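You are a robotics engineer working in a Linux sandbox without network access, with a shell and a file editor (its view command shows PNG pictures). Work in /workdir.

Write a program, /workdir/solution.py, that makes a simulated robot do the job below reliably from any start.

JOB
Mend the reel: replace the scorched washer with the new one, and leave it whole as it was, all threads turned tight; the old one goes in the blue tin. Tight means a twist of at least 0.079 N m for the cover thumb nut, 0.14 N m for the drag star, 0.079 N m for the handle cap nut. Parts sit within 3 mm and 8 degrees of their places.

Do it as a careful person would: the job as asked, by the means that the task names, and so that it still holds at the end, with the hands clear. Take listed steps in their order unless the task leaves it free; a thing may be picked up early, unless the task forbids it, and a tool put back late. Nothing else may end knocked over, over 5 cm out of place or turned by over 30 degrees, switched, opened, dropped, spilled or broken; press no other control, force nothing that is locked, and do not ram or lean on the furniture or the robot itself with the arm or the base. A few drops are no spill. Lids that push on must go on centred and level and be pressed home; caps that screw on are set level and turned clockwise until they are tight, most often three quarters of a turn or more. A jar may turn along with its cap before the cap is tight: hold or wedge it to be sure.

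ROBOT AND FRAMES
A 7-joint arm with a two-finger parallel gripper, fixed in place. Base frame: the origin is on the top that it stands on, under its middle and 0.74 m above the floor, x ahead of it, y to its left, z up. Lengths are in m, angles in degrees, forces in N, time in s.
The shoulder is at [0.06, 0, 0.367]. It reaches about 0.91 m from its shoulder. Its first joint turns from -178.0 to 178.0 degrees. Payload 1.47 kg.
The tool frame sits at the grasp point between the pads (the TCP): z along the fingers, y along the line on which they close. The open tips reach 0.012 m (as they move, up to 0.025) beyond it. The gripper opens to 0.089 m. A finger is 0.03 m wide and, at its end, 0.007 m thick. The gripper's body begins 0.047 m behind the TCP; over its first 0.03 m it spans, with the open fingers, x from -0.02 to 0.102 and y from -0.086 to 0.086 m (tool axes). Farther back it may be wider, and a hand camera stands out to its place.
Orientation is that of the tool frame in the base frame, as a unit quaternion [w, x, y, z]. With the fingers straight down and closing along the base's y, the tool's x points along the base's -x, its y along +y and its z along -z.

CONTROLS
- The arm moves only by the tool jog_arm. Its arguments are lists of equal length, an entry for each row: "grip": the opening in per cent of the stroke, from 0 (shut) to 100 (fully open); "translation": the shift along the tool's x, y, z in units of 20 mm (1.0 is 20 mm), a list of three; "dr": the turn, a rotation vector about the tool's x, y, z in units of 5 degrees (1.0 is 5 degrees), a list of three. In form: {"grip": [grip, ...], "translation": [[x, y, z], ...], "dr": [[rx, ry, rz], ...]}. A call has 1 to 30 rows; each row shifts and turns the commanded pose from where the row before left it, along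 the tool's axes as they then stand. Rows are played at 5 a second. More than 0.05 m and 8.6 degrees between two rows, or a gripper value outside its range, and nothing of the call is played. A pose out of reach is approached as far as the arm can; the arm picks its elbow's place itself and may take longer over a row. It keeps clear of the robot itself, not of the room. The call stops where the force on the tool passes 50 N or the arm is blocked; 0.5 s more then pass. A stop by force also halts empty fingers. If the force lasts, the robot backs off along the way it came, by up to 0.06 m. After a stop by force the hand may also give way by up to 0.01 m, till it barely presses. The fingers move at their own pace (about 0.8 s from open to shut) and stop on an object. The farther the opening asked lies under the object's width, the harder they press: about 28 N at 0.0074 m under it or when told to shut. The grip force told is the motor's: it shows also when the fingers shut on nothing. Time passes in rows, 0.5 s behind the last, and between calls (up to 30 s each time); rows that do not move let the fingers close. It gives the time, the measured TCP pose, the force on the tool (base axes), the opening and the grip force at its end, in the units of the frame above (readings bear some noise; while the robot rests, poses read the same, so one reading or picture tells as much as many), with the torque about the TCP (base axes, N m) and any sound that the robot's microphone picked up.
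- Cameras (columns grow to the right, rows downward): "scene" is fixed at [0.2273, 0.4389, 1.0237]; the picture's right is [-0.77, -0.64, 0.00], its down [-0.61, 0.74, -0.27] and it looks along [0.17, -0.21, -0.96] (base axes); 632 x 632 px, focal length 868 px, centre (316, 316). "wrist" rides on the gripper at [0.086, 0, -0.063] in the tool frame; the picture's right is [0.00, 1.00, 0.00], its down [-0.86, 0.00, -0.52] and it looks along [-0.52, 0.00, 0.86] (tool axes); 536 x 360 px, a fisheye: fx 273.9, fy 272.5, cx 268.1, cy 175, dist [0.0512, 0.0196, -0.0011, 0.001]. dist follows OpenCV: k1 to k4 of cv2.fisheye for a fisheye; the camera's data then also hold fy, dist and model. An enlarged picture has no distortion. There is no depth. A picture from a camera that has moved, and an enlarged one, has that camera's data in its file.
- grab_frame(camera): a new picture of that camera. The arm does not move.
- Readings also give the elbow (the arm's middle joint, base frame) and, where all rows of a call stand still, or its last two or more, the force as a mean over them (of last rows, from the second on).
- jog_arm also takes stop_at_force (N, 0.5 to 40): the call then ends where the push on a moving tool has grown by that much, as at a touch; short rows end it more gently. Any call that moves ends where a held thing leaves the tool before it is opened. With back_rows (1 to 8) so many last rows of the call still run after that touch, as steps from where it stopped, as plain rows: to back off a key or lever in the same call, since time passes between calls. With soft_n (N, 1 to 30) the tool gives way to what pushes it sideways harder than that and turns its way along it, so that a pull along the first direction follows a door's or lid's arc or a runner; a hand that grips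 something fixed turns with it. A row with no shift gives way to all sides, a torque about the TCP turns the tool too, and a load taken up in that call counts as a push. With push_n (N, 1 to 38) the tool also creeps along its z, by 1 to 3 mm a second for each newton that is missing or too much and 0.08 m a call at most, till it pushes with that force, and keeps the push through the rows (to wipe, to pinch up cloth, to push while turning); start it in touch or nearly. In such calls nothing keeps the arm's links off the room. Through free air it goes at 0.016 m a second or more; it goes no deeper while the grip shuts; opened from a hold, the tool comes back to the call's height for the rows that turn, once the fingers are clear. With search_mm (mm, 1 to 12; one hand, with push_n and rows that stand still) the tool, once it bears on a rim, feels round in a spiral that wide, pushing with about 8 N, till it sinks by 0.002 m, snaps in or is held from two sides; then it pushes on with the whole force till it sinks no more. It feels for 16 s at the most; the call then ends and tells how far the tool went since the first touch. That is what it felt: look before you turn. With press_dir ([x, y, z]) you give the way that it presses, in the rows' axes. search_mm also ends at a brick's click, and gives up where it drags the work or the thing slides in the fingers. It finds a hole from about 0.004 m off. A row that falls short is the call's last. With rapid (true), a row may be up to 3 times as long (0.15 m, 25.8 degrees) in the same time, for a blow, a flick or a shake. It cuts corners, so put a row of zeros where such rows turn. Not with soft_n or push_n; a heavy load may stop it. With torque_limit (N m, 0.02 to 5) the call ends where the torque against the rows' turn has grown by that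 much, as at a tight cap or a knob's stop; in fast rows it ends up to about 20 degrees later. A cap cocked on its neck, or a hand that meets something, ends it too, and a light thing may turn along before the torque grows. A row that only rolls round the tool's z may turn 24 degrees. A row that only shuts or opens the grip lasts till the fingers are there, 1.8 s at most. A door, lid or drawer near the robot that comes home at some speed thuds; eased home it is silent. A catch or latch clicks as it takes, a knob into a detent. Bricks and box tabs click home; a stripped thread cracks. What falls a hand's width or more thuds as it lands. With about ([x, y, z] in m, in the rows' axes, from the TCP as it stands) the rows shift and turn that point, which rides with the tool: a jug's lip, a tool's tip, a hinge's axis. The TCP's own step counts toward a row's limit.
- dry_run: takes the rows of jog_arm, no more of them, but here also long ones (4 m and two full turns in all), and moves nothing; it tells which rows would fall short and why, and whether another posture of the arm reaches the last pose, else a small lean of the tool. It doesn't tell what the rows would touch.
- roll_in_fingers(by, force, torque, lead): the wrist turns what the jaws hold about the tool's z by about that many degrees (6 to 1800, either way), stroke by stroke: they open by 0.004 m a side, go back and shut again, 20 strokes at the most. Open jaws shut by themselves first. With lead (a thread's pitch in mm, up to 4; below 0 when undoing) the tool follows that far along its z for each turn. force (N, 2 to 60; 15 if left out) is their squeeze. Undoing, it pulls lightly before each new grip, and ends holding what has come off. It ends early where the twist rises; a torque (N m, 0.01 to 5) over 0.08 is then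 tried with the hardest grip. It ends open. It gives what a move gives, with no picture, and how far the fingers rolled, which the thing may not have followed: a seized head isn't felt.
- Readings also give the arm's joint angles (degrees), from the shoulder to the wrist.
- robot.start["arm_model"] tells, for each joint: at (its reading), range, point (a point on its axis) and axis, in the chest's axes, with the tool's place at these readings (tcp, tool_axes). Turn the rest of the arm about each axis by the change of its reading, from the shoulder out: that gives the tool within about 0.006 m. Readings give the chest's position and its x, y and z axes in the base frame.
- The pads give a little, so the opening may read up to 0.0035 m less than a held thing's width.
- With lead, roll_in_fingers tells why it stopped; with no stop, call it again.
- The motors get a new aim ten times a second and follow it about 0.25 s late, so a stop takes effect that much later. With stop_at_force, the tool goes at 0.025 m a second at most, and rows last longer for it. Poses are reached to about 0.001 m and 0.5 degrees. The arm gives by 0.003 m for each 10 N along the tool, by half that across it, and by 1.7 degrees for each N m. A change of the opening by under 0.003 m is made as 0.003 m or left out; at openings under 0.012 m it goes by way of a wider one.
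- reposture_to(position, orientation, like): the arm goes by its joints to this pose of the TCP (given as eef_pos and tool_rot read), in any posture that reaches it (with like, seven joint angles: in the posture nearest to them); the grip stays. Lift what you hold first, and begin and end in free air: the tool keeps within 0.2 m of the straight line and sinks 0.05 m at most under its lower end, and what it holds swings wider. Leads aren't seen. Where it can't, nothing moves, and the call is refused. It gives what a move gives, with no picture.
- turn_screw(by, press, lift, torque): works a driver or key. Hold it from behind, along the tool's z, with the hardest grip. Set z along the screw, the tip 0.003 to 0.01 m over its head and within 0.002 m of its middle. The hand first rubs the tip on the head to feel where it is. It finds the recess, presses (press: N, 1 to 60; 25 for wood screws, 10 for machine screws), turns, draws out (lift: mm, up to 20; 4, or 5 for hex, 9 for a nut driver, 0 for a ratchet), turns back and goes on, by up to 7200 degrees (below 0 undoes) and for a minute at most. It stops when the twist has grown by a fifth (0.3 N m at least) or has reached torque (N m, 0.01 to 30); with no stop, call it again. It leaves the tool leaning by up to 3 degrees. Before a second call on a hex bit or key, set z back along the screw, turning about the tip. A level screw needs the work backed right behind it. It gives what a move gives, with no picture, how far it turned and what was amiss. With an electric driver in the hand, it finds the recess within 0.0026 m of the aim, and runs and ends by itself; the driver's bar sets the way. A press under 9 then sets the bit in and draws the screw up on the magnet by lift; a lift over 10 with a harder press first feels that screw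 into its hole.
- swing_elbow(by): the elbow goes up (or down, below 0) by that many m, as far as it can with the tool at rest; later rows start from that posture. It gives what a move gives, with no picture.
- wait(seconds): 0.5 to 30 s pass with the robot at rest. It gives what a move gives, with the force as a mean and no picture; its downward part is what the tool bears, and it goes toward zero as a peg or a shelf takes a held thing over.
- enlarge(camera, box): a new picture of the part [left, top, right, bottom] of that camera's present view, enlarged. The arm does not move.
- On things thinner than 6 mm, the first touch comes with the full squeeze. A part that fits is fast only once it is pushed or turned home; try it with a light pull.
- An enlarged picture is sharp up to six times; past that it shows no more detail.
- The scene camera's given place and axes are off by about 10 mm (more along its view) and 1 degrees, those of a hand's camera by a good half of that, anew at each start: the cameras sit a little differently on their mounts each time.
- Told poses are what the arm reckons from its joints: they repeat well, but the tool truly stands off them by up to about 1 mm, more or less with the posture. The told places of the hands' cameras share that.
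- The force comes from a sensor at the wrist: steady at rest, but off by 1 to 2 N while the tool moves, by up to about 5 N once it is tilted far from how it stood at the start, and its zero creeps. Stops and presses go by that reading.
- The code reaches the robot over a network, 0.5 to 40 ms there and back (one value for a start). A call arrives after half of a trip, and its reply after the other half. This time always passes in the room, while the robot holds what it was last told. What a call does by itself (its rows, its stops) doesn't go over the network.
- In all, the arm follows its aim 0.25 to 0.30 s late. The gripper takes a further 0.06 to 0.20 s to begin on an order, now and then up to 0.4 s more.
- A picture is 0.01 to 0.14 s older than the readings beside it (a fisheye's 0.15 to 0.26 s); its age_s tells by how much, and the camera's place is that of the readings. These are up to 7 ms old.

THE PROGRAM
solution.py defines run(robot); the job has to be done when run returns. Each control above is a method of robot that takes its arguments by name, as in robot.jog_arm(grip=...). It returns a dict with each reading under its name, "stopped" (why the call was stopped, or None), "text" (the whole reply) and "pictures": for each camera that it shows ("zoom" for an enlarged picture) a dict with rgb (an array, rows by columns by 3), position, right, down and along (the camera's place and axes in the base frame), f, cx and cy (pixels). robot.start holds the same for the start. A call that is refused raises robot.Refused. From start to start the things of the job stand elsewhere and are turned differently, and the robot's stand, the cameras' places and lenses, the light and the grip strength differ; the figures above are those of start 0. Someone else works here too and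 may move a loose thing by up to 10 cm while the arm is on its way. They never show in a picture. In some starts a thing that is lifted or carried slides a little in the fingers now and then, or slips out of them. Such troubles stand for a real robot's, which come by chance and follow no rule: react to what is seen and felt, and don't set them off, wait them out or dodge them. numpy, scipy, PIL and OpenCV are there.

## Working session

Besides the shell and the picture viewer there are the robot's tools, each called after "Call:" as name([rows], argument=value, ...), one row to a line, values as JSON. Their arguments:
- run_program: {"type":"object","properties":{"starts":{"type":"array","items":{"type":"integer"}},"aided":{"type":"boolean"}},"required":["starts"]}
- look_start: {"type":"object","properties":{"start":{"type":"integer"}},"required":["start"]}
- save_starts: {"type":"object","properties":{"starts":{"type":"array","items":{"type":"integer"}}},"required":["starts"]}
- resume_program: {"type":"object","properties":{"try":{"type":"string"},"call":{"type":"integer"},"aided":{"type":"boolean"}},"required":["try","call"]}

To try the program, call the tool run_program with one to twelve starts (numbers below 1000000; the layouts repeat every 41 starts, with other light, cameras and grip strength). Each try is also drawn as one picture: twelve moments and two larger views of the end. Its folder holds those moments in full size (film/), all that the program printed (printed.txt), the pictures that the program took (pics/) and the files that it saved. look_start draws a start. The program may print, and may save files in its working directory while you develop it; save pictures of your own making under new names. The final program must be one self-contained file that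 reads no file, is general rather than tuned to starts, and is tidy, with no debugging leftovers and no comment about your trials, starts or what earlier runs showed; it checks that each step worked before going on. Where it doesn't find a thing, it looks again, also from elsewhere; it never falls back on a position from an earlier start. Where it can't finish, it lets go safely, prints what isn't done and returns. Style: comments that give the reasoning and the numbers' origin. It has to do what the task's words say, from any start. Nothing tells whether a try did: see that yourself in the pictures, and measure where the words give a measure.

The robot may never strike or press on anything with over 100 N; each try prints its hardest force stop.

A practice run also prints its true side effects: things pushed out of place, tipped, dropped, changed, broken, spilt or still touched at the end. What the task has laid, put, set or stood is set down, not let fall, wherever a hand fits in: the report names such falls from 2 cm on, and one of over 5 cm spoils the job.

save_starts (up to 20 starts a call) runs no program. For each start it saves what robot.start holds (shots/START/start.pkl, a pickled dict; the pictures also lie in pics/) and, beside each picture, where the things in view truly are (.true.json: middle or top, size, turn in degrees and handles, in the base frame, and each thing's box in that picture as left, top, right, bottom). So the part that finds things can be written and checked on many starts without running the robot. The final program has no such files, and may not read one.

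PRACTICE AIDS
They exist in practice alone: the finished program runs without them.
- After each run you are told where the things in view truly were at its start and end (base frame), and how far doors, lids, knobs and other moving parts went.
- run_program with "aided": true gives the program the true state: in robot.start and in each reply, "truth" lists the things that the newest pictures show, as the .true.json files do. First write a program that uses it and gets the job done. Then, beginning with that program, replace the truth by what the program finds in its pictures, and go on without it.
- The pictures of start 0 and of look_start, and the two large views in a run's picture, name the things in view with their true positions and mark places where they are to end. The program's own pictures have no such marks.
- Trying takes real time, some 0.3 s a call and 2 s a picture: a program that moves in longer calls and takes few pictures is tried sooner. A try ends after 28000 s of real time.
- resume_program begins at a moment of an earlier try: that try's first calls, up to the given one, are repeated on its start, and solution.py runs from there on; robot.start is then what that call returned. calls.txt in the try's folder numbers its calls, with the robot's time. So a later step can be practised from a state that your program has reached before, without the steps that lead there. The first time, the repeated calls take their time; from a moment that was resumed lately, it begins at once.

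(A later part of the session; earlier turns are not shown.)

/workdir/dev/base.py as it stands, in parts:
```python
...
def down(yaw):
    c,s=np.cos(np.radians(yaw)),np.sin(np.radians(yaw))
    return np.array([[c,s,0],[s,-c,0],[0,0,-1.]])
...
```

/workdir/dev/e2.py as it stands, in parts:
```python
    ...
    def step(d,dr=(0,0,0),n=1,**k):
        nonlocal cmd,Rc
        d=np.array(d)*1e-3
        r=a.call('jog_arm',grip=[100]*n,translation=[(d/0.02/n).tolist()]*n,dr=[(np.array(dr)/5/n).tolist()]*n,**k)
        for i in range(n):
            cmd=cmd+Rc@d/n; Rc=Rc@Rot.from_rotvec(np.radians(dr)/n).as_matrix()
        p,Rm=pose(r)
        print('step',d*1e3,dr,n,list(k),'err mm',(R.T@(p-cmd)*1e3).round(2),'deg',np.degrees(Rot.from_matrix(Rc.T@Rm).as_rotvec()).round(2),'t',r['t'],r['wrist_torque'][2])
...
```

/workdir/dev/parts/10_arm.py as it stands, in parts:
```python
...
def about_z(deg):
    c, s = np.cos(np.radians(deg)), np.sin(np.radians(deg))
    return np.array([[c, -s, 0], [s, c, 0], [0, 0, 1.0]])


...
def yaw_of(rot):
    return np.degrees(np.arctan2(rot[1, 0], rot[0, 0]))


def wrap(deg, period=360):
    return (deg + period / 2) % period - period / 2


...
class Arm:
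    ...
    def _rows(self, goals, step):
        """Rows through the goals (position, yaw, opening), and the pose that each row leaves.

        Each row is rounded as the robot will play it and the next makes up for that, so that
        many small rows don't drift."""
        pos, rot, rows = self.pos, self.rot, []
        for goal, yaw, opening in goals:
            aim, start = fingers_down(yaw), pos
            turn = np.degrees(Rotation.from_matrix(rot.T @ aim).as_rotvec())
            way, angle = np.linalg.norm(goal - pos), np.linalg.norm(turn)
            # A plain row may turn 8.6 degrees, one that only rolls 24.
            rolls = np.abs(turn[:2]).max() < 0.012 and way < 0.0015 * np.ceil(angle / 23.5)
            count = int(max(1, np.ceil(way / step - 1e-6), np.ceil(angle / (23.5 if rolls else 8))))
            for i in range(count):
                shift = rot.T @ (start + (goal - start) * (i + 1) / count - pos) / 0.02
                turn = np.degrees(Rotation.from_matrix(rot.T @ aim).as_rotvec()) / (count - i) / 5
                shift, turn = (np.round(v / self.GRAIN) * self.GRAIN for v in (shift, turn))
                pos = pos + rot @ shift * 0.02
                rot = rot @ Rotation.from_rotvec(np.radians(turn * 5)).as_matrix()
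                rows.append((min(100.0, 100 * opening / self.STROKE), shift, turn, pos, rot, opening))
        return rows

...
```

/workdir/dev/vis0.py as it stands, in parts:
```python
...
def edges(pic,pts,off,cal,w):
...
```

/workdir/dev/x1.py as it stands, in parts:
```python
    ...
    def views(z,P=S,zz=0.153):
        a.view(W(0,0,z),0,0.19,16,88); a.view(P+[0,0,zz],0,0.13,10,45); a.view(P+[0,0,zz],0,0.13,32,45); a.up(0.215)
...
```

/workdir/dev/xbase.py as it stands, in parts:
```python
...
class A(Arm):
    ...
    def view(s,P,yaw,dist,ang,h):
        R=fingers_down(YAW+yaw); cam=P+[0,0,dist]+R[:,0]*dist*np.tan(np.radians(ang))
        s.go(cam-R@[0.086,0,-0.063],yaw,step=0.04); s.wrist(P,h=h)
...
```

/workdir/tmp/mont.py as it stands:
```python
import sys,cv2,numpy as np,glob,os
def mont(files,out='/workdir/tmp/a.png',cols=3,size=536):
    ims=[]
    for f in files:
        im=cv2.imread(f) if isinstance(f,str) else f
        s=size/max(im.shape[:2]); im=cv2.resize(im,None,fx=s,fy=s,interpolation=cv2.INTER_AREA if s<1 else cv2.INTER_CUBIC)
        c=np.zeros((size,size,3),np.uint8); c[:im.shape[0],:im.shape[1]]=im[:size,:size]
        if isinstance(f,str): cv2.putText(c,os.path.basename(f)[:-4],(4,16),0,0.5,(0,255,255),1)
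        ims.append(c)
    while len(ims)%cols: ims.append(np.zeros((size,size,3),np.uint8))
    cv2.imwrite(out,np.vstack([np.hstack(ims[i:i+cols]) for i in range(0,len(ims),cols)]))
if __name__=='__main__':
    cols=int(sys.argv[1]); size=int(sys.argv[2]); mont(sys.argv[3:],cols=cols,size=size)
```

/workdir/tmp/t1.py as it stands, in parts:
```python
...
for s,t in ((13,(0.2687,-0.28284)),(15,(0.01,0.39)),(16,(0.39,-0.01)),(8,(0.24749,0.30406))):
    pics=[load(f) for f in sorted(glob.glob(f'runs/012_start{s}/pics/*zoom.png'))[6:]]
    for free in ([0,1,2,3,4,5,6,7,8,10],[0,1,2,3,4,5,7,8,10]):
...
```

View /workdir/tmp/a.png

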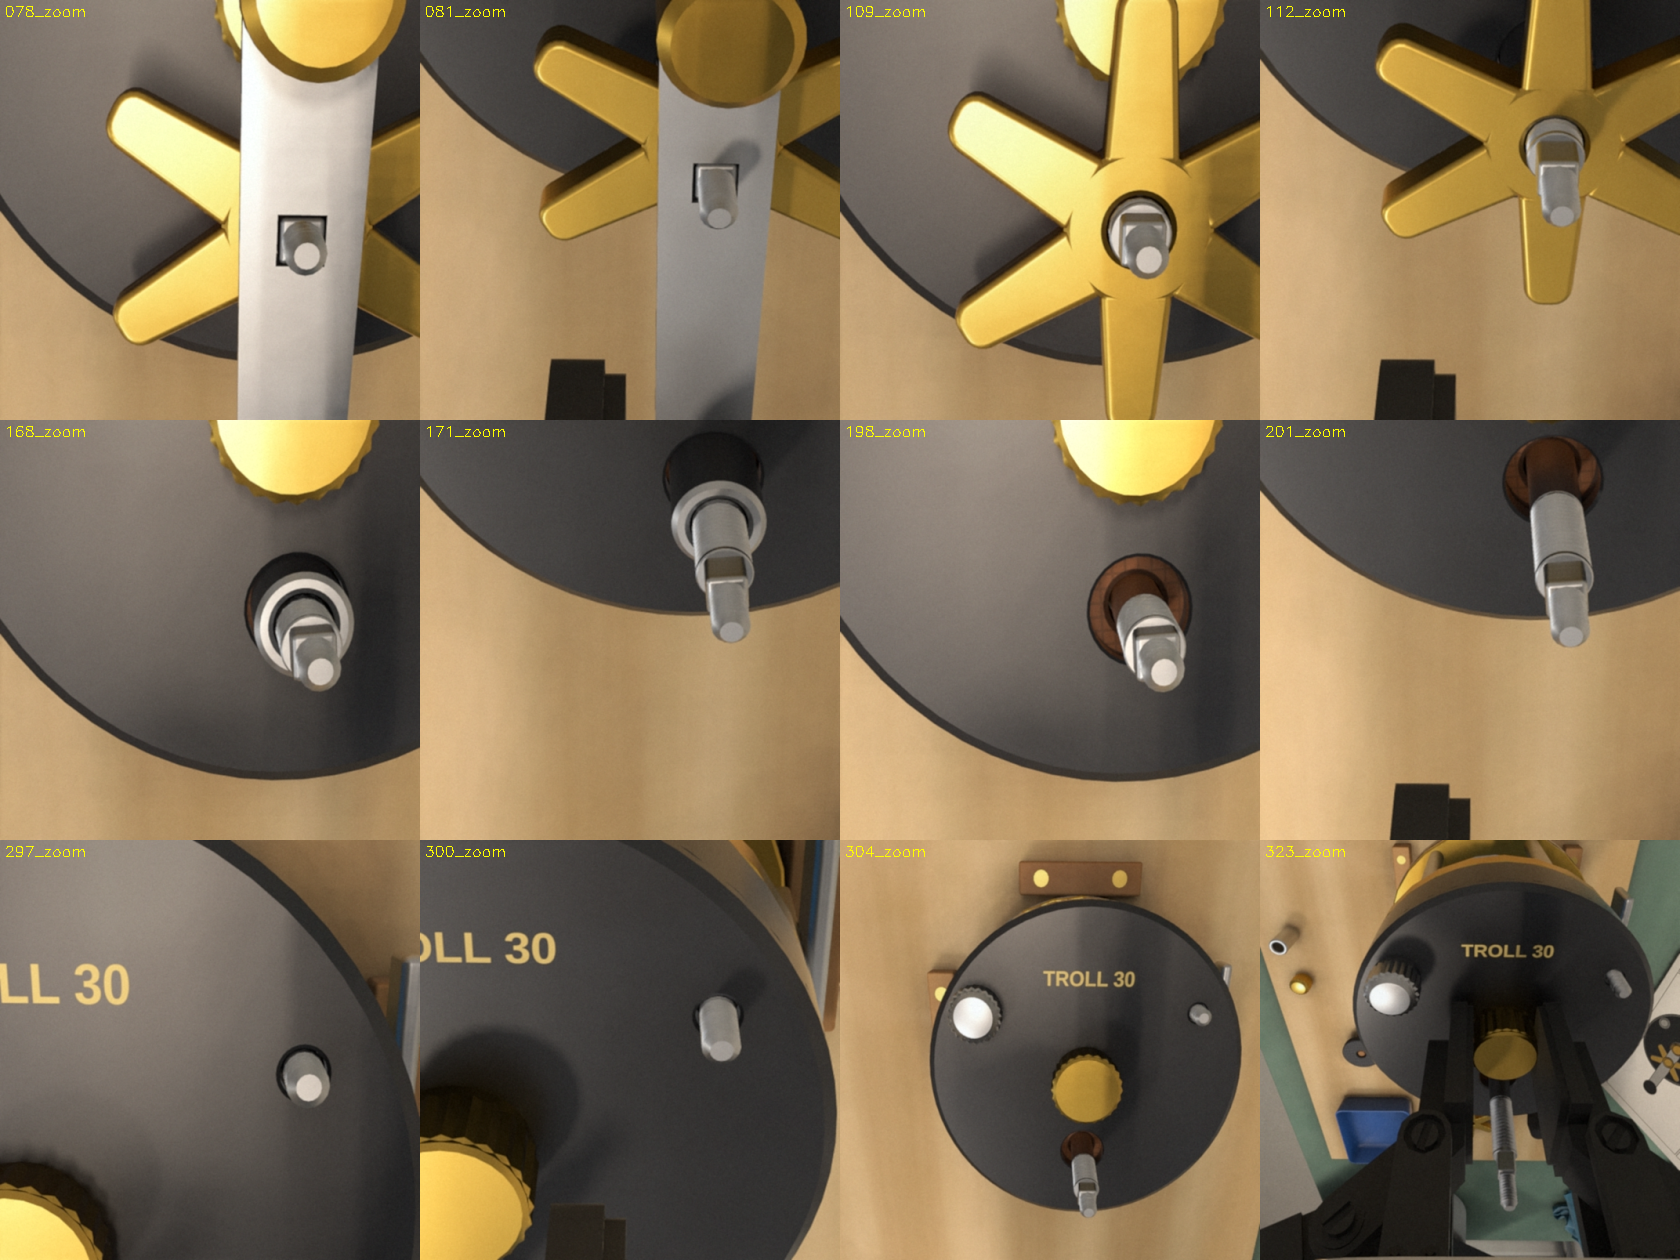

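```bash
cd /workdir/runs/016_start13/pics; python3 ../../../tmp/mont.py 4 420 062_zoom.png 070_zoom.png 093_zoom.png 101_zoom.png 153_zoom.png 161_zoom.png 183_zoom.png 191_zoom.png 285_zoom.png 292_zoom.png 376_zoom.png ../../012_start13/pics/028_zoom.png
```

```text
(no output)
```

View /workdir/tmp/a.png

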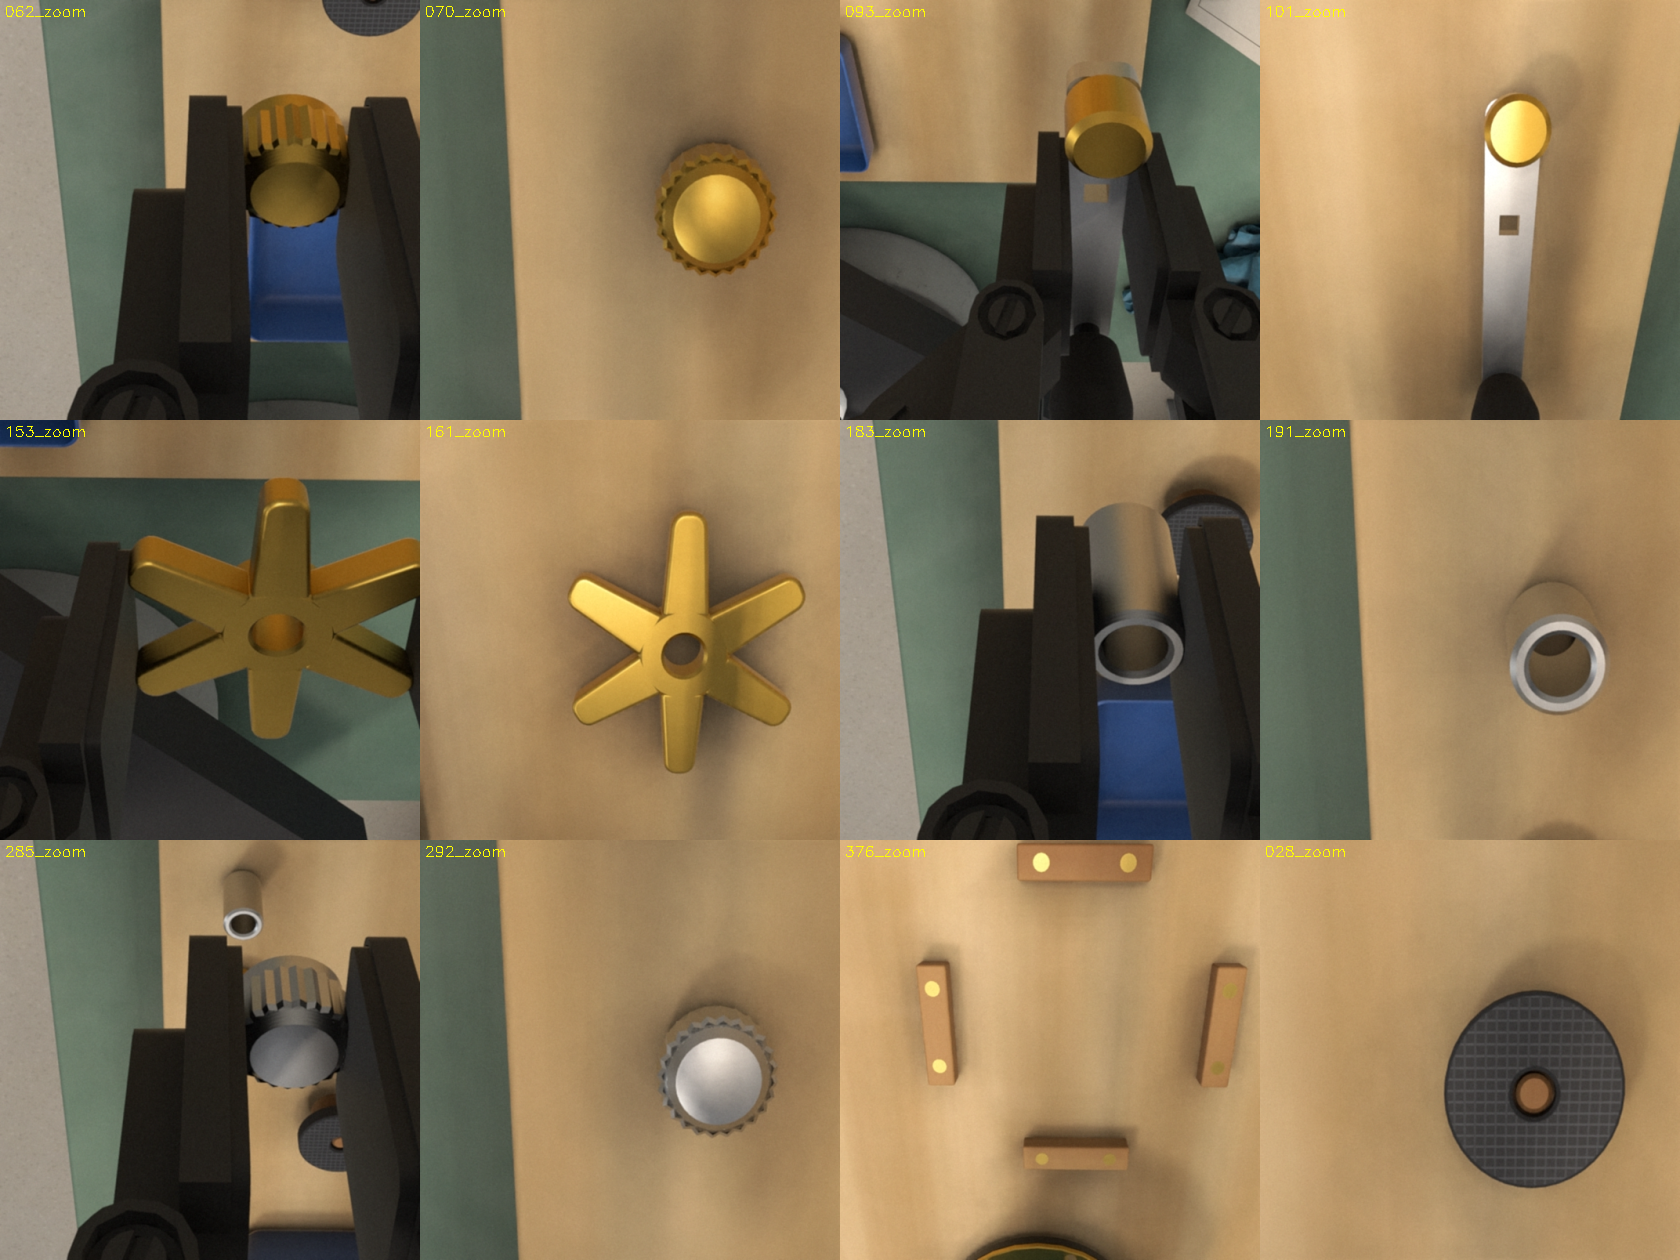

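```bash
cd /workdir; cat > dev/parts/20_see.py <<'E'
# ----------------------------------------------------------------------------------------------
# Seeing: known shapes are matched to the edges in a picture
# ----------------------------------------------------------------------------------------------

class View:
    """A picture and its camera. mount is the camera's error: shift and turn in its own axes."""

    def __init__(self, picture, mount=np.zeros(6)):
        self.picture = picture
        self.told = np.array([picture["right"], picture["down"], picture["along"]], float)
        self.focal = np.array([picture["f"], picture.get("fy", picture["f"])], float)
        self.centre = np.array([picture["cx"], picture["cy"]], float) - 0.5
        self.bend = picture["dist"] if picture.get("model") == "fisheye" else None
        rgb = np.asarray(picture["rgb"], np.float32)
        self.size = np.array(rgb.shape[1::-1])
        # The logarithm makes an edge count the same in light and shade; the 25 keeps grain down.
        self.image = cv2.GaussianBlur(np.log(rgb + 25), (0, 0), 0.8)
        self.remount(mount)

    def remount(self, mount):
        self.eye = np.array(self.picture["position"], float) + self.told.T @ mount[:3]
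        self.axes = Rotation.from_rotvec(mount[3:]).as_matrix().T @ self.told

    def pixels(self, points):
        local = (points - self.eye) @ self.axes.T
        side, depth = local[..., :2], local[..., 2:]
        if self.bend is None:
            flat = side / np.maximum(depth, 1e-6)
        else:
            off = np.maximum(np.linalg.norm(side, axis=-1, keepdims=True), 1e-9)
            angle = np.arctan2(off, depth)
            flat = side / off * angle * np.polyval([*self.bend[::-1], 1], angle ** 2)
        return flat * self.focal + self.centre

    def shows(self, points, margin=3):
        pixels = self.pixels(points)
        return ((pixels > margin) & (pixels < self.size - 1 - margin)).all(-1)

    def grain(self, point):
        """The size of a pixel at that place."""
        return np.linalg.norm(point - self.eye) / self.focal[0]

    def sample(self, points, blur=0.0):
        image = cv2.GaussianBlur(self.image, (0, 0), blur) if blur > 0.5 else self.image
        pixels = np.clip(self.pixels(points), -9, 9999).astype(np.float32)
        return cv2.remap(image, pixels[..., 0], pixels[..., 1], cv2.INTER_LINEAR,
                         borderMode=cv2.BORDER_REPLICATE)


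def disc(radius, x=0.0, y=0.0):
    angle = np.linspace(0, 2 * np.pi, 96, endpoint=False)
    return np.c_[x + radius * np.cos(angle), y + radius * np.sin(angle)]


class Shape:
    """Level edges to look for, and upright convex blocks that may hide them; given in mm."""

    def __init__(self):
        self.points, self.tangents, self.blocks = np.zeros((0, 3)), np.zeros((0, 3)), []

    def edge(self, outline, z, count=48, closed=True):
        line = np.array([*outline, outline[0]] if closed else outline, float) / 1000
        way = np.r_[0, np.cumsum(np.linalg.norm(np.diff(line, axis=0), axis=1))]
        marks = (np.arange(count) + 0.5) * way[-1] / count
        here, ahead = (np.c_[np.interp(m, way, line[:, 0]), np.interp(m, way, line[:, 1]),
                             np.full(count, z / 1000)] for m in (marks, marks + 1e-6))
        self.points = np.r_[self.points, here]
        self.tangents = np.r_[self.tangents, unit(ahead - here)]
        return self

    def block(self, outline, low, high):
        corners = np.array(outline, float)[::4 if len(outline) > 50 else 1] / 1000
        self.blocks.append(np.r_[np.c_[corners, np.full(len(corners), low / 1000)],
                                 np.c_[corners, np.full(len(corners), high / 1000)]])
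        return self

    def __add__(self, other):
        both = Shape()
        both.points, both.tangents = np.r_[self.points, other.points], np.r_[self.tangents, other.tangents]
        both.blocks = self.blocks + other.blocks
        return both

    def at(self, pose):
        """The shape put at pose: x, y, z in m and the turn about z in degrees."""
        put, rot = Shape(), about_z(pose[3])
        put.points, put.tangents = self.points @ rot.T + pose[:3], self.tangents @ rot.T
        put.blocks = [corners @ rot.T + pose[:3] for corners in self.blocks]
        return put

    def seen(self, view, others=()):
        """Which edge points lie in the picture with no block between them and the camera."""
        free = view.shows(self.points)
        sight = view.eye - self.points
        for corners in [*self.blocks, *others]:
            faces = ConvexHull(corners).equations
            # Blocks count as 0.2 mm smaller all round, so that they don't hide their own edges.
            outside = self.points @ faces[:, :3].T + faces[:, 3] + 0.0002
            nearing = sight @ faces[:, :3].T
            crossing = -outside / np.where(np.abs(nearing) < 1e-12, 1e-12, nearing)
            enters = np.where(nearing < 0, crossing, 0).max(1)
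            leaves = np.where(nearing >= 0, crossing, 1).min(1)
            free &= enters >= leaves
        return free


def unit(vectors):
    return vectors / np.linalg.norm(vectors, axis=-1, keepdims=True)


def edge_directions(view, middle, z, half, cell):
    """The picture laid flat at height z, as edge strength (0 to 1) times exp(2i * direction)."""
    steps = np.arange(-half, half + 1) * cell
    ground = np.stack([*np.meshgrid(middle[0] + steps, middle[1] + steps), np.full((len(steps),) * 2, z)], -1)
    flat = view.sample(ground, blur=0.5 * cell / view.grain(np.r_[middle[:2], z]))
    flat = cv2.GaussianBlur(flat, (0, 0), 0.7)
    dx, dy = cv2.Sobel(flat, cv2.CV_32F, 1, 0) / 8, cv2.Sobel(flat, cv2.CV_32F, 0, 1) / 8
    xx, yy, xy = (dx * dx).sum(2), (dy * dy).sum(2), (dx * dy).sum(2)
    # A step of about 8 % in brightness counts as half an edge; wood grain stays well below that.
    return (xx - yy + 2j * xy) / (xx + yy + 0.04 ** 2) * view.shows(ground)


def search(view, shape, pose, reach, cell, turns=(0,), others=(), keep=1):
    """Tries the shape all over the square of that reach round pose, at each of the turns.

    Returns the best places as (score, pose); 1 would be a strong edge along every line. The
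    picture is laid flat at each of the shape's heights, so perspective doesn't blur the match."""
    shifts = int(np.ceil(reach / cell))
    half = shifts + int(np.linalg.norm(shape.points[:, :2], axis=1).max() / cell) + 2
    size = next_fast_len(2 * half + 1)
    heights = np.unique(shape.points[:, 2].round(4))
    spectra = [fft2(edge_directions(view, pose, pose[2] + z, half, cell), (size, size)) for z in heights]
    window = np.arange(half - shifts, half + shifts + 1)
    best = np.full((len(window),) * 2, -1.0)
    best_turn = np.zeros_like(best)
    for turn in turns:
        put = shape.at(pose + [0, 0, 0, turn])
        seen = put.seen(view, others) | ~view.shows(put.points)
        cells = np.round((put.points[:, :2] - pose[:2]) / cell).astype(int) % size
        normals = -(put.tangents[:, 0] + 1j * put.tangents[:, 1]) ** 2
        total = np.zeros((size, size), np.complex64)
        for z, spectrum in zip(heights, spectra):
            chosen = seen & (shape.points[:, 2].round(4) == z)
            stencil = np.zeros((size, size), np.complex64)
            np.add.at(stencil, (cells[chosen, 1], cells[chosen, 0]), normals[chosen])
            total += spectrum * np.conj(fft2(stencil))
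        score = ifft2(total).real[np.ix_(window, window)] / max(seen.sum(), 1)
        best_turn[score > best] = turn
        best = np.maximum(best, score)
    found, apart = [], max(3, (half - shifts) // 2)
    for _ in range(keep):
        row, column = np.unravel_index(np.argmax(best), best.shape)
        shift = [(column - shifts) * cell, (row - shifts) * cell, 0, best_turn[row, column]]
        found.append((float(best[row, column]), pose + shift))
        best[max(0, row - apart):row + apart + 1, max(0, column - apart):column + apart + 1] = -1
    return found


def trace(view, put, width, others=()):
    """Looks across each visible edge point, width to either side, for the sharpest step.

    Returns the points' numbers, the way across, where the step lies, and how clear it is (0 to 1)."""
    index = np.flatnonzero(put.seen(view, others))
    points = put.points[index]
    across = unit(np.cross(points - view.eye, put.tangents[index]))
    if not len(index):
        return index, across, points, np.zeros(0)
    spacing = 0.5 * view.grain(points.mean(0))
    count = int(np.ceil(width / spacing)) + 2
    offsets = np.arange(-count, count + 1) * spacing
    colours = view.sample(points[:, None] + offsets[None, :, None] * across[:, None])
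    slope = np.linalg.norm(colours[:, 2:] - colours[:, :-2], axis=2)
    peaks = (slope[:, 1:-1] >= slope[:, :-2]) & (slope[:, 1:-1] >= slope[:, 2:])
    # Of several steps, a near one is preferred unless the far one is much stronger.
    rank = peaks * np.sqrt(slope[:, 1:-1]) * np.exp(-0.7 * (offsets[2:-2] / width) ** 2)
    rows, top = np.arange(len(index)), np.argmax(rank, 1) + 1
    before, peak, after = (slope[rows, top + k] for k in (-1, 0, 1))
    fine = np.clip(0.5 * (before - after) / np.minimum(before - 2 * peak + after, -1e-9), -1, 1)
    found = points + (offsets[top + 1] + fine * spacing)[:, None] * across
    return index, across, found, peaks.any(1) * peak ** 2 / (peak ** 2 + 0.03 ** 2)


def refine(views, shape, pose, free=(0, 1, 3), width=0.001, others=()):
    """Pulls the shape onto the edges. Returns its pose and the share of its lines that fit."""
    pose, free = np.array(pose, float), list(free)
    finest = max(0.00025, 1.2 * views[0].grain(pose[:3] + shape.points.mean(0)))
    for span in (width, width, 0.6 * width, finest, finest):
        span, put = max(span, finest), shape.at(pose)
        traces = [trace(view, put, span, others) for view in views]
        index, across, found, clear = (np.concatenate(part) for part in zip(*traces))
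        if len(index) < 8:
            return pose, 0.0
        miss = ((found - put.points[index]) * across).sum(1)
        lever = put.points[index] - pose[:3]
        effect = np.c_[across, np.radians(np.cross(lever, across)[:, 2])][:, free]
        change = np.zeros(len(free))
        for _ in range(6):
            weight = clear / (1 + ((miss - effect @ change) / (0.35 * span)) ** 2) ** 2
            change = np.linalg.lstsq(effect * np.sqrt(weight)[:, None], miss * np.sqrt(weight), rcond=1e-5)[0]
        pose[free] += change
    return pose, float(np.mean(clear * (np.abs(miss - effect @ change) < 0.7 * finest)))
E
cat > dev/parts/00_head.py <<'E'
"""Mends the reel: takes it apart down to the drag washer, swaps that, and builds it up again."""

import re

import cv2
import numpy as np
from scipy.fft import fft2, ifft2, next_fast_len
from scipy.optimize import least_squares
from scipy.spatial import ConvexHull
from scipy.spatial.transform import Rotation


E
cat > dev/lib.py <<'E'
import glob, json, os, sys, time
for _f in sorted(glob.glob('/workdir/dev/parts/*.py')): exec(compile(open(_f).read(),_f,'exec'))
np.set_printoptions(precision=3, suppress=True, linewidth=200)
sys.path.insert(0,'/workdir/tmp'); from mont import mont
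def load(f):
    if not f.endswith('.png'): f=glob.glob(f+'*.png')[0]
    d=json.load(open(f[:-4]+'.json')); d={k:(np.array(v) if isinstance(v,list) else v) for k,v in d.items()}
    d['rgb']=cv2.imread(f)[...,::-1].copy(); d['file']=f; return d
def mnt(t,r): return np.r_[np.array(t)/1000,np.radians(r)]
CAL={13:mnt((-11.63,1.2,-7.4),(0.184,-0.087,-0.393)),15:mnt((-2.5,3.9,-10.8),(0.07,-0.07,-0.14)),8:mnt((-1.78,2.4,1.0),(0.15,0,0.65))}
def draw(view,puts,others=(),scale=1,label=None):
    im=np.ascontiguousarray(view.picture['rgb'][...,::-1]); im=cv2.resize(im,None,fx=scale,fy=scale,interpolation=cv2.INTER_CUBIC)
    for put in (puts if isinstance(puts,list) else [puts]):
        s=put.seen(view,others)
        for u in view.pixels(put.points[s]): cv2.circle(im,tuple(int(x) for x in ((u+.5)*scale-.5)*16),12,(0,0,255),-1,cv2.LINE_AA,4)
    if label: cv2.putText(im,label,(4,16),0,0.5,(0,255,255),1)
    return im
def rzmap(views,centres,rs,zs):
    """mean radial edge strength of a ring for each r,z"""
    a=np.linspace(0,2*np.pi,90,endpoint=False); out=np.zeros((len(zs),len(rs)))
    for v,c in zip(views,centres):
        for i,z in enumerate(zs):
            P=np.stack([c[0]+rs[None]*np.cos(a)[:,None],c[1]+rs[None]*np.sin(a)[:,None],np.full((90,len(rs)),z)],-1)
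            g=np.linalg.norm(np.gradient(v.sample(P),axis=1),axis=2)/((rs[1]-rs[0])/v.grain(np.r_[c[:2],z]))
            out[i]+=(np.sqrt(g)*v.shows(P)).mean(0)/len(views)
    return out
def peaks(m,rs,zs,n=5):
    from scipy.ndimage import maximum_filter
    k=np.argwhere((m==maximum_filter(m,size=(9,5)))); k=sorted(k,key=lambda t:-m[tuple(t)])[:n]
    return [(round(rs[j]*1e3,2),round(zs[i]*1e3,1),round(m[i,j],2)) for i,j in k]
E
cat > tmp/d1.py <<'E'
exec(open('/workdir/dev/lib.py').read())
for s,C,yaw in ((13,(0.3076,-0.4844),135),(15,(0.125,0.56),-90),(8,(0.449,0.343),-135)):
    V=[View(load(f),CAL[s]) for f in sorted(glob.glob(f'runs/012_start{s}/pics/*zoom.png'))[:6]]
    pose=np.array([*C,0,yaw],float)
    for name,(x,y),r,z,rr,zz in (('cover',(0,0),54,104,(49,56),(80,110)),('nut',(-22,36),5.8,119,(3,9.5),(104,122)),('nut',(-22,-36),5.8,119,(3,9.5),(104,122)),('cap',(27,0),5.8,157,(3,9.5),(142,160)),('cw',(0,0),7,158,(4,10),(140,165)),('knob',(0,0),10,121,(8,13),(105,124))):
        sh=Shape().edge(disc(r),z,96); p=pose.copy(); p[:3]+=about_z(yaw)@[x/1e3,y/1e3,0]; p0=p.copy()
        p,q=refine(V,sh,p,(0,1,2),0.0015)
        rs=np.arange(*rr,0.05)/1e3; zs=np.arange(*zz,0.2)/1e3
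        print(s,name,about_z(-yaw)@(p-p0)[:3]*1e3,round(q,2),[tuple(map(float,t)) for t in peaks(rzmap(V,[p]*6,rs,zs),rs,zs,4)])
E
python3 tmp/d1.py
```

```text
13 cover [ 0.801 -0.156 -0.486] 0.74 [(53.9, 103.6, 0.53), (52.15, 107.0, 0.37), (54.55, 80.4, 0.25), (54.6, 88.2, 0.24)]
13 nut [ 0.797 -0.375 -0.283] 0.45 [(6.05, 118.2, 0.47), (8.45, 116.2, 0.46), (6.45, 111.0, 0.32), (6.3, 113.2, 0.3)]
13 nut [ 0.798  0.045 -0.01 ] 0.46 [(6.05, 118.4, 0.56), (8.35, 116.0, 0.43), (7.3, 112.8, 0.33), (8.85, 112.2, 0.31)]
13 cap [ 0.549 -0.17   0.014] 0.43 [(8.35, 154.4, 0.43), (6.05, 156.6, 0.43), (7.9, 155.2, 0.39), (8.7, 149.8, 0.34)]
13 cw [ 0.621 -0.041  1.691] 0.69 [(8.55, 158.2, 0.51), (7.0, 159.8, 0.36), (8.45, 145.6, 0.33), (9.95, 152.0, 0.25)]
13 knob [ 0.459 -0.231 -0.128] 0.5 [(11.45, 119.2, 0.44), (11.05, 107.4, 0.33), (11.25, 108.0, 0.33), (10.1, 121.0, 0.31)]
15 cover [-0.763 -0.441 -0.132] 0.65 [(53.75, 104.2, 0.55), (51.85, 106.6, 0.39), (55.95, 98.8, 0.27), (54.25, 80.0, 0.27)]
15 nut [-0.832 -0.592  0.223] 0.48 [(8.45, 116.8, 0.52), (6.05, 118.8, 0.5), (8.9, 113.4, 0.32), (8.8, 111.4, 0.32)]
15 nut [-0.688 -0.219  0.292] 0.52 [(6.05, 118.8, 0.61), (8.35, 116.6, 0.48), (8.75, 112.4, 0.35), (8.2, 107.6, 0.31)]
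15 cap [-0.968 -0.272 -0.008] 0.52 [(8.3, 154.6, 0.45), (6.05, 156.8, 0.44), (7.9, 155.4, 0.41), (8.7, 150.6, 0.35)]
15 cw [-0.75  -0.213  2.042] 0.72 [(8.5, 158.4, 0.55), (7.0, 160.2, 0.39), (8.4, 145.6, 0.35), (7.4, 161.6, 0.33)]
15 knob [-0.902 -0.336  0.113] 0.6 [(11.4, 119.6, 0.47), (10.1, 121.2, 0.36), (11.1, 107.8, 0.34), (11.8, 113.8, 0.3)]
8 cover [-0.919  0.7   -0.138] 0.63 [(53.8, 104.2, 0.52), (51.95, 106.4, 0.36), (51.8, 109.0, 0.33), (54.4, 87.0, 0.24)]
8 nut [-1.079  0.318  0.134] 0.46 [(6.05, 119.0, 0.46), (8.35, 116.6, 0.45), (8.4, 111.8, 0.3), (7.0, 111.6, 0.3)]
8 nut [-0.977  0.812  0.154] 0.47 [(6.1, 118.8, 0.55), (8.35, 116.6, 0.42), (8.85, 113.2, 0.31), (8.7, 113.6, 0.31)]
8 cap [-0.663  0.34   0.073] 0.45 [(8.3, 154.2, 0.41), (6.05, 156.6, 0.41), (8.75, 149.4, 0.32), (8.3, 145.8, 0.3)]
8 cw [-0.867  0.427  2.321] 0.67 [(8.55, 158.6, 0.49), (7.0, 160.2, 0.37), (8.35, 145.8, 0.32), (7.4, 162.2, 0.28)]
8 knob [-1.031  0.451  0.015] 0.54 [(11.3, 119.0, 0.43), (11.15, 107.8, 0.32), (10.95, 107.2, 0.32), (10.05, 121.0, 0.32)]
```

```bash
cd /workdir; cat > tmp/d2.py <<'E'
exec(open('/workdir/dev/lib.py').read())
R='runs/016_start13/pics/'; C=np.array([0.3076,-0.4844,0]); Wd=lambda x,y,z=0:np.r_[C+about_z(135)@[x,y,z],135]
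V=lambda *n:[View(load(R+'%03d'%k),CAL[13]) for k in n]
def probe(name,vs,p,r,z,rr,zz,reach=0.006):
    sh=Shape().edge(disc(r),z,48); sc,p=search(vs[0],sh,p,reach,0.00015)[0]
    p,q=refine(vs,sh,p,(0,1,2) if len(vs)>1 else (0,1),0.0005)
    rs=np.arange(*rr,0.04)/1e3; zs=np.arange(*zz,0.2)/1e3
    print(name,round(sc,2),about_z(-135)@(p[:3]-C)*1e3,round(q,2),[tuple(map(float,t)) for t in peaks(rzmap(vs,[p]*6,rs,zs),rs,zs,6)]); return p
probe('tip handle',V(78,81),Wd(.027,0),1.5,153,(1,5),(140,156))
probe('tip star',V(109,112),Wd(.027,0),1.5,153,(1,9),(130,156))
probe('tip sleeve',V(168,171),Wd(.027,0),1.5,153,(1,5),(130,156))
probe('sleeve',V(168,171),Wd(.027,0),6,124,(3,9),(120,128))
probe('tip bare',V(198,201),Wd(.027,0),1.5,153,(1,5),(120,156))
probe('hole',V(198,201),Wd(.027,0),8,106,(3,11),(97,110))
probe('stud',V(297,300),Wd(-.022,.036),1.5,115,(1,5),(102,120))
probe('sleeve parked',V(191),Wd(.05,-.16),6,42,(3,9),(41.9,42.1))
V2=[View(load(f),CAL[13]) for f in sorted(glob.glob(f'runs/012_start13/pics/*zoom.png'))[6:]]
probe('washer',V2,Wd(.17,-.115),18,35.7,(2,20),(28,45))
def flat(v,p,z,half=0.035,cell=0.0001,x0=0):
    s=np.arange(-half,half,cell); G=np.stack([*np.meshgrid(s+x0,-s),np.full((len(s),)*2,z)],-1)@about_z(p[3]).T+p[:3]
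    u=v.pixels(G).astype(np.float32); im=cv2.remap(np.ascontiguousarray(v.picture['rgb'][...,::-1]),u[...,0],u[...,1],cv2.INTER_CUBIC)
    for k in range(0,len(s),50): im[k,::4]=(255,0,0); im[::4,k]=(255,0,0)
    return im
v=V(161)[0]; p=probe('star hole',[v],Wd(.29,-.01),4.3,28,(3,10),(27.9,28.1))
a=flat(v,p,0.028)
v=V(101)[0]; p=probe('cw',[v],Wd(.173,.06),7,40.1,(5,10),(38,40.3))
b=flat(v,p,0.024,x0=0.025); 
mont([a,b],cols=2,size=700)
E
python3 tmp/d2.py
```

```text
tip handle 0.97 [28.005 -0.309 -0.153] 0.98 [(1.52, 152.8, 0.49), (3.24, 144.8, 0.48), (3.12, 143.8, 0.48), (2.48, 151.6, 0.33), (3.04, 148.4, 0.31), (2.24, 143.2, 0.27)]
tip star 0.97 [28.108 -0.012 -0.244] 0.97 [(4.04, 133.4, 0.55), (5.04, 134.2, 0.54), (1.52, 152.8, 0.47), (4.4, 134.2, 0.44), (4.12, 137.0, 0.44), (3.96, 138.2, 0.42)]
tip sleeve 0.96 [27.407  1.312 -0.389] 0.97 [(1.52, 152.6, 0.45), (4.16, 137.2, 0.39), (2.8, 134.4, 0.35), (3.04, 145.0, 0.33), (2.44, 134.4, 0.33), (3.52, 135.6, 0.32)]
sleeve 0.66 [28.004  1.609 -0.087] 0.49 [(4.32, 121.6, 0.48), (4.24, 120.4, 0.48), (5.04, 121.6, 0.4), (6.76, 120.2, 0.38), (5.36, 120.0, 0.35), (5.6, 125.4, 0.34)]
tip bare 0.96 [27.394  1.541  0.062] 0.79 [(4.08, 137.6, 0.41), (1.52, 153.0, 0.41), (3.92, 138.4, 0.39), (4.2, 120.0, 0.37), (2.8, 134.6, 0.36), (3.6, 136.2, 0.35)]
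hole 0.7 [27.844  1.596  0.054] 0.7 [(8.2, 104.6, 0.39), (7.96, 105.6, 0.38), (5.28, 97.6, 0.35), (4.8, 98.6, 0.33), (4.52, 99.2, 0.32), (4.56, 97.6, 0.31)]
stud 0.95 [-22.178  36.191   0.128] 0.94 [(1.52, 115.2, 0.49), (2.56, 105.4, 0.47), (3.44, 106.0, 0.44), (3.0, 106.2, 0.41), (2.64, 113.4, 0.39), (3.44, 111.8, 0.28)]
sleeve parked 0.82 [  50.007 -159.306    0.   ] 0.48 [(5.08, 42.1, 0.37), (6.16, 42.1, 0.33), (4.2, 41.9, 0.31), (7.08, 41.9, 0.22), (3.0, 42.1, 0.11), (3.16, 41.9, 0.11)]
washer 0.97 [ 170.87  -115.114   -0.134] 0.76 [(3.6, 34.6, 0.45), (3.84, 34.0, 0.43), (2.84, 35.4, 0.39), (17.92, 35.6, 0.37), (4.24, 35.6, 0.37), (4.04, 37.6, 0.31)]
star hole 0.63 [289.129  -9.738   0.   ] 0.69 [(4.88, 28.1, 0.45), (4.36, 28.1, 0.36), (9.28, 28.1, 0.2), (3.0, 28.1, 0.17), (9.96, 28.1, 0.16), (3.28, 28.1, 0.15)]
cw 0.97 [173.495  60.649   0.   ] 1.0 [(7.04, 40.2, 0.74), (8.4, 38.4, 0.6), (9.6, 39.4, 0.17), (9.52, 38.0, 0.17), (9.72, 38.8, 0.17), (5.32, 38.2, 0.09)]
```

View /workdir/tmp/a.png

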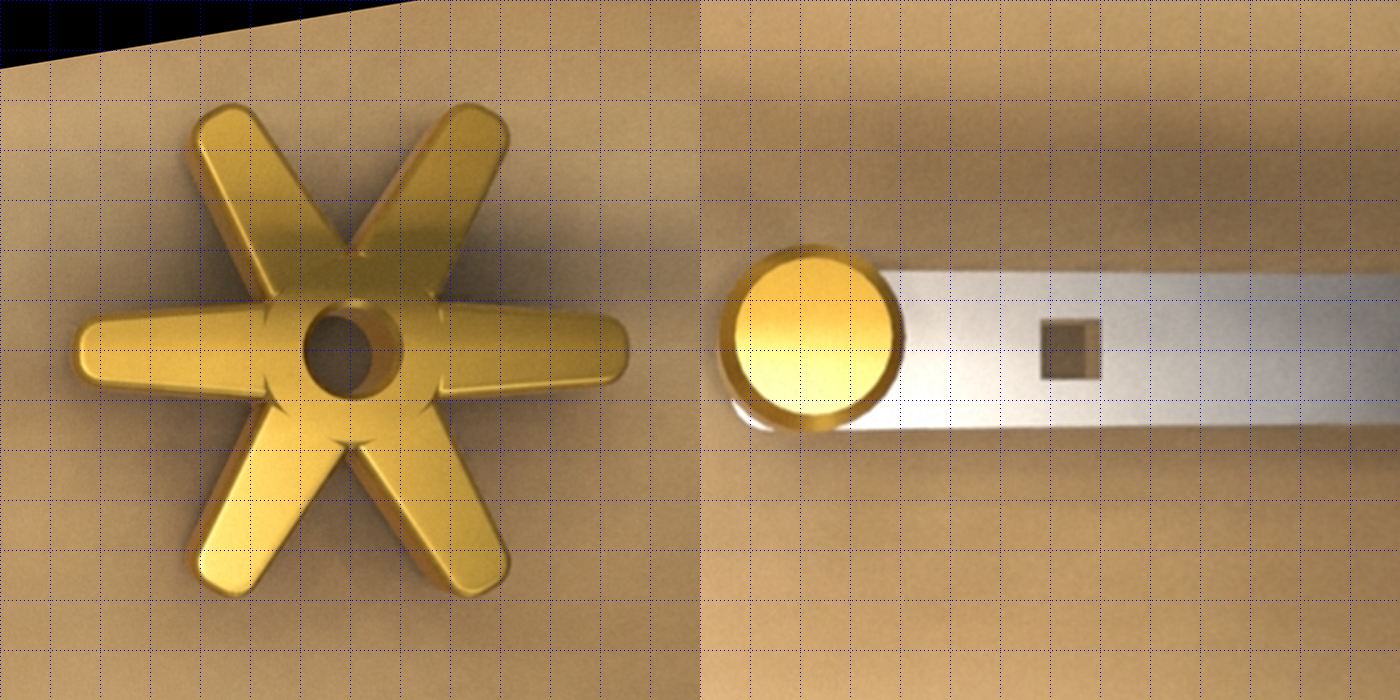

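```bash
cd /workdir; cat > tmp/d3.py <<'E'
exec(open('/workdir/dev/lib.py').read())
import pickle
out=[]
for s in range(41):
    st=pickle.load(open(f'shots/{s}/start.pkl','rb'))
    if s==0: print([j['range'] for j in st['arm_model']['joints']] if 'joints' in st['arm_model'] else st['arm_model']); print(st.keys())
    T={}
    for f in ('scene','wrist'):
        d=json.load(open(f'shots/{s}/pics/000_{f}.true.json')); T[f]={t['name']:t for t in d['things']}
    c=T['scene'].get('reel side cover') or T['wrist']['reel side cover']
    w,x,y,z=st['tool_rot']; R=Rotation.from_quat([x,y,z,w]).as_matrix()
    ys={round(wrap(t['yaw']-c['yaw'])) for f in T for n,t in T[f].items() if n in('reel handle','drag star')}
    out.append(f"{s}:{np.round(st['eef_pos'],2)} y{yaw_of(R):.0f} {'S' if 'reel side cover' in T['scene'] else '-'}{'W' if 'reel side cover' in T['wrist'] else '-'}{ys}")
print('; '.join(out))
mont([f'shots/{s}/pics/000_{f}.png' for s in (16,37) for f in ('scene','wrist')],cols=4,size=450)
E
python3 tmp/d3.py
```

```text
{'at': [72.22, -19.67, 8.49, 128.62, 3.01, 70.96, -100.7], 'range': [[-175.0, 175.0], [-116.0, 118.0], [-175.0, 175.0], [-3.0, 181.0], [-175.0, 175.0], [-95.0, 178.0], [-175.0, 175.0]], 'point': [[0.06, 0.0, 0.0], [0.06, 0.0, 0.0], [0.0299, -0.0939, 0.2759], [0.0374, -0.045, 0.2934], [0.0986, 0.2986, 0.2543], [0.0986, 0.2986, 0.2543], [0.1128, 0.3731, 0.1572]], 'axis': [[0.0, 0.0, 1.0], [-0.9523, 0.3053, 0.0], [-0.1028, -0.3205, 0.9417], [-0.9843, 0.1696, -0.0497], [0.1765, 0.9282, -0.3276], [-0.9824, 0.1868, 0.0], [-0.0003, -0.0014, -1.0]], 'slides': [False, False, False, False, False, False, False], 'tcp': [0.1127, 0.3729, 0.0074], 'tool_axes': [[-1.0, 0.0011, 0.0003], [0.0011, 1.0, -0.0014], [-0.0003, -0.0014, -1.0]]}
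dict_keys(['stopped', 'text', 't', 'eef_pos', 'tool_rot', 'ft_force', 'wrist_torque', 'width', 'finger_force', 'joint angles', 'elbow', 'chest position', 'chest axes', 'pictures', 'arm_model'])
0:[0.11 0.37 0.37] y180 SW{0}; 1:[ 0.24 -0.44  0.4 ] y-180 SW{0}; 2:[ 0.38 -0.37  0.41] y-180 SW{0}; 3:[0.4  0.24 0.36] y180 SW{0}; 4:[ 0.44 -0.13  0.34] y-180 SW{0}; 5:[0.42 0.32 0.32] y180 SW{0}; 6:[0.46 0.16 0.36] y180 SW{0}; 7:[ 0.23 -0.34  0.33] y180 SW{0}; 8:[0.26 0.4  0.35] y180 SW{0}; 9:[ 0.04 -0.49  0.4 ] y180 SW{0}; 10:[ 0.28 -0.39  0.33] y180 SW{0}; 11:[ 0.36 -0.29  0.4 ] y-180 SW{0}; 12:[0.47 0.05 0.36] y180 SW{0}; 13:[ 0.37 -0.28  0.39] y-180 SW{0}; 14:[ 0.46 -0.19  0.33] y180 SW{0}; 15:[0.03 0.36 0.38] y-180 SW{0}; 16:[ 0.45 -0.1   0.37] y180 SW{0}; 17:[-0.24  0.48  0.37] y180 SW{0}; 18:[ 0.02 -0.39  0.33] y180 SW{0}; 19:[ 0.21 -0.32  0.32] y180 SW{0}; 20:[ 0.45 -0.11  0.36] y-180 SW{0}; 21:[-0.07 -0.45  0.42] y180 SW{0}; 22:[ 0.23 -0.47  0.32] y-180 SW{0}; 23:[ 0.25 -0.35  0.42] y180 SW{0}; 24:[0.28 0.44 0.35] y180 SW{0}; 25:[0.13 0.39 0.42] y-180 SW{0}; 26:[ 0.46 -0.06  0.32] y180 SW{0}; 27:[ 0.13 -0.49  0.36] y180 SW{0}; 28:[0.16 0.39 0.36] y-180 SW{0}; 29:[ 0.31 -0.27  0.35] y180 SW{0}; 30:[ 0.03 -0.43  0.37] y-180 SW{0}; 31:[ 0.2  -0.32  0.34] y-180 SW{0}; 32:[ 0.33 -0.34  0.32] y-180 SW{0}; 33:[0.39 0.3  0.41] y180 SW{0}; 34:[ 0.31 -0.37  0.41] y180 SW{0}; 35:[ 0.29 -0.22  0.35] y180 SW{0}; 36:[ 0.45 -0.1   0.36] y-180 SW{0}; 37:[0.37 0.12 0.37] y180 SW{0}; 38:[ 0.25 -0.39  0.38] y-180 SW{0}; 39:[ 0.45 -0.1   0.31] y-180 SW{0}; 40:[ 0.42 -0.2   0.34] y180 SW{0}
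```

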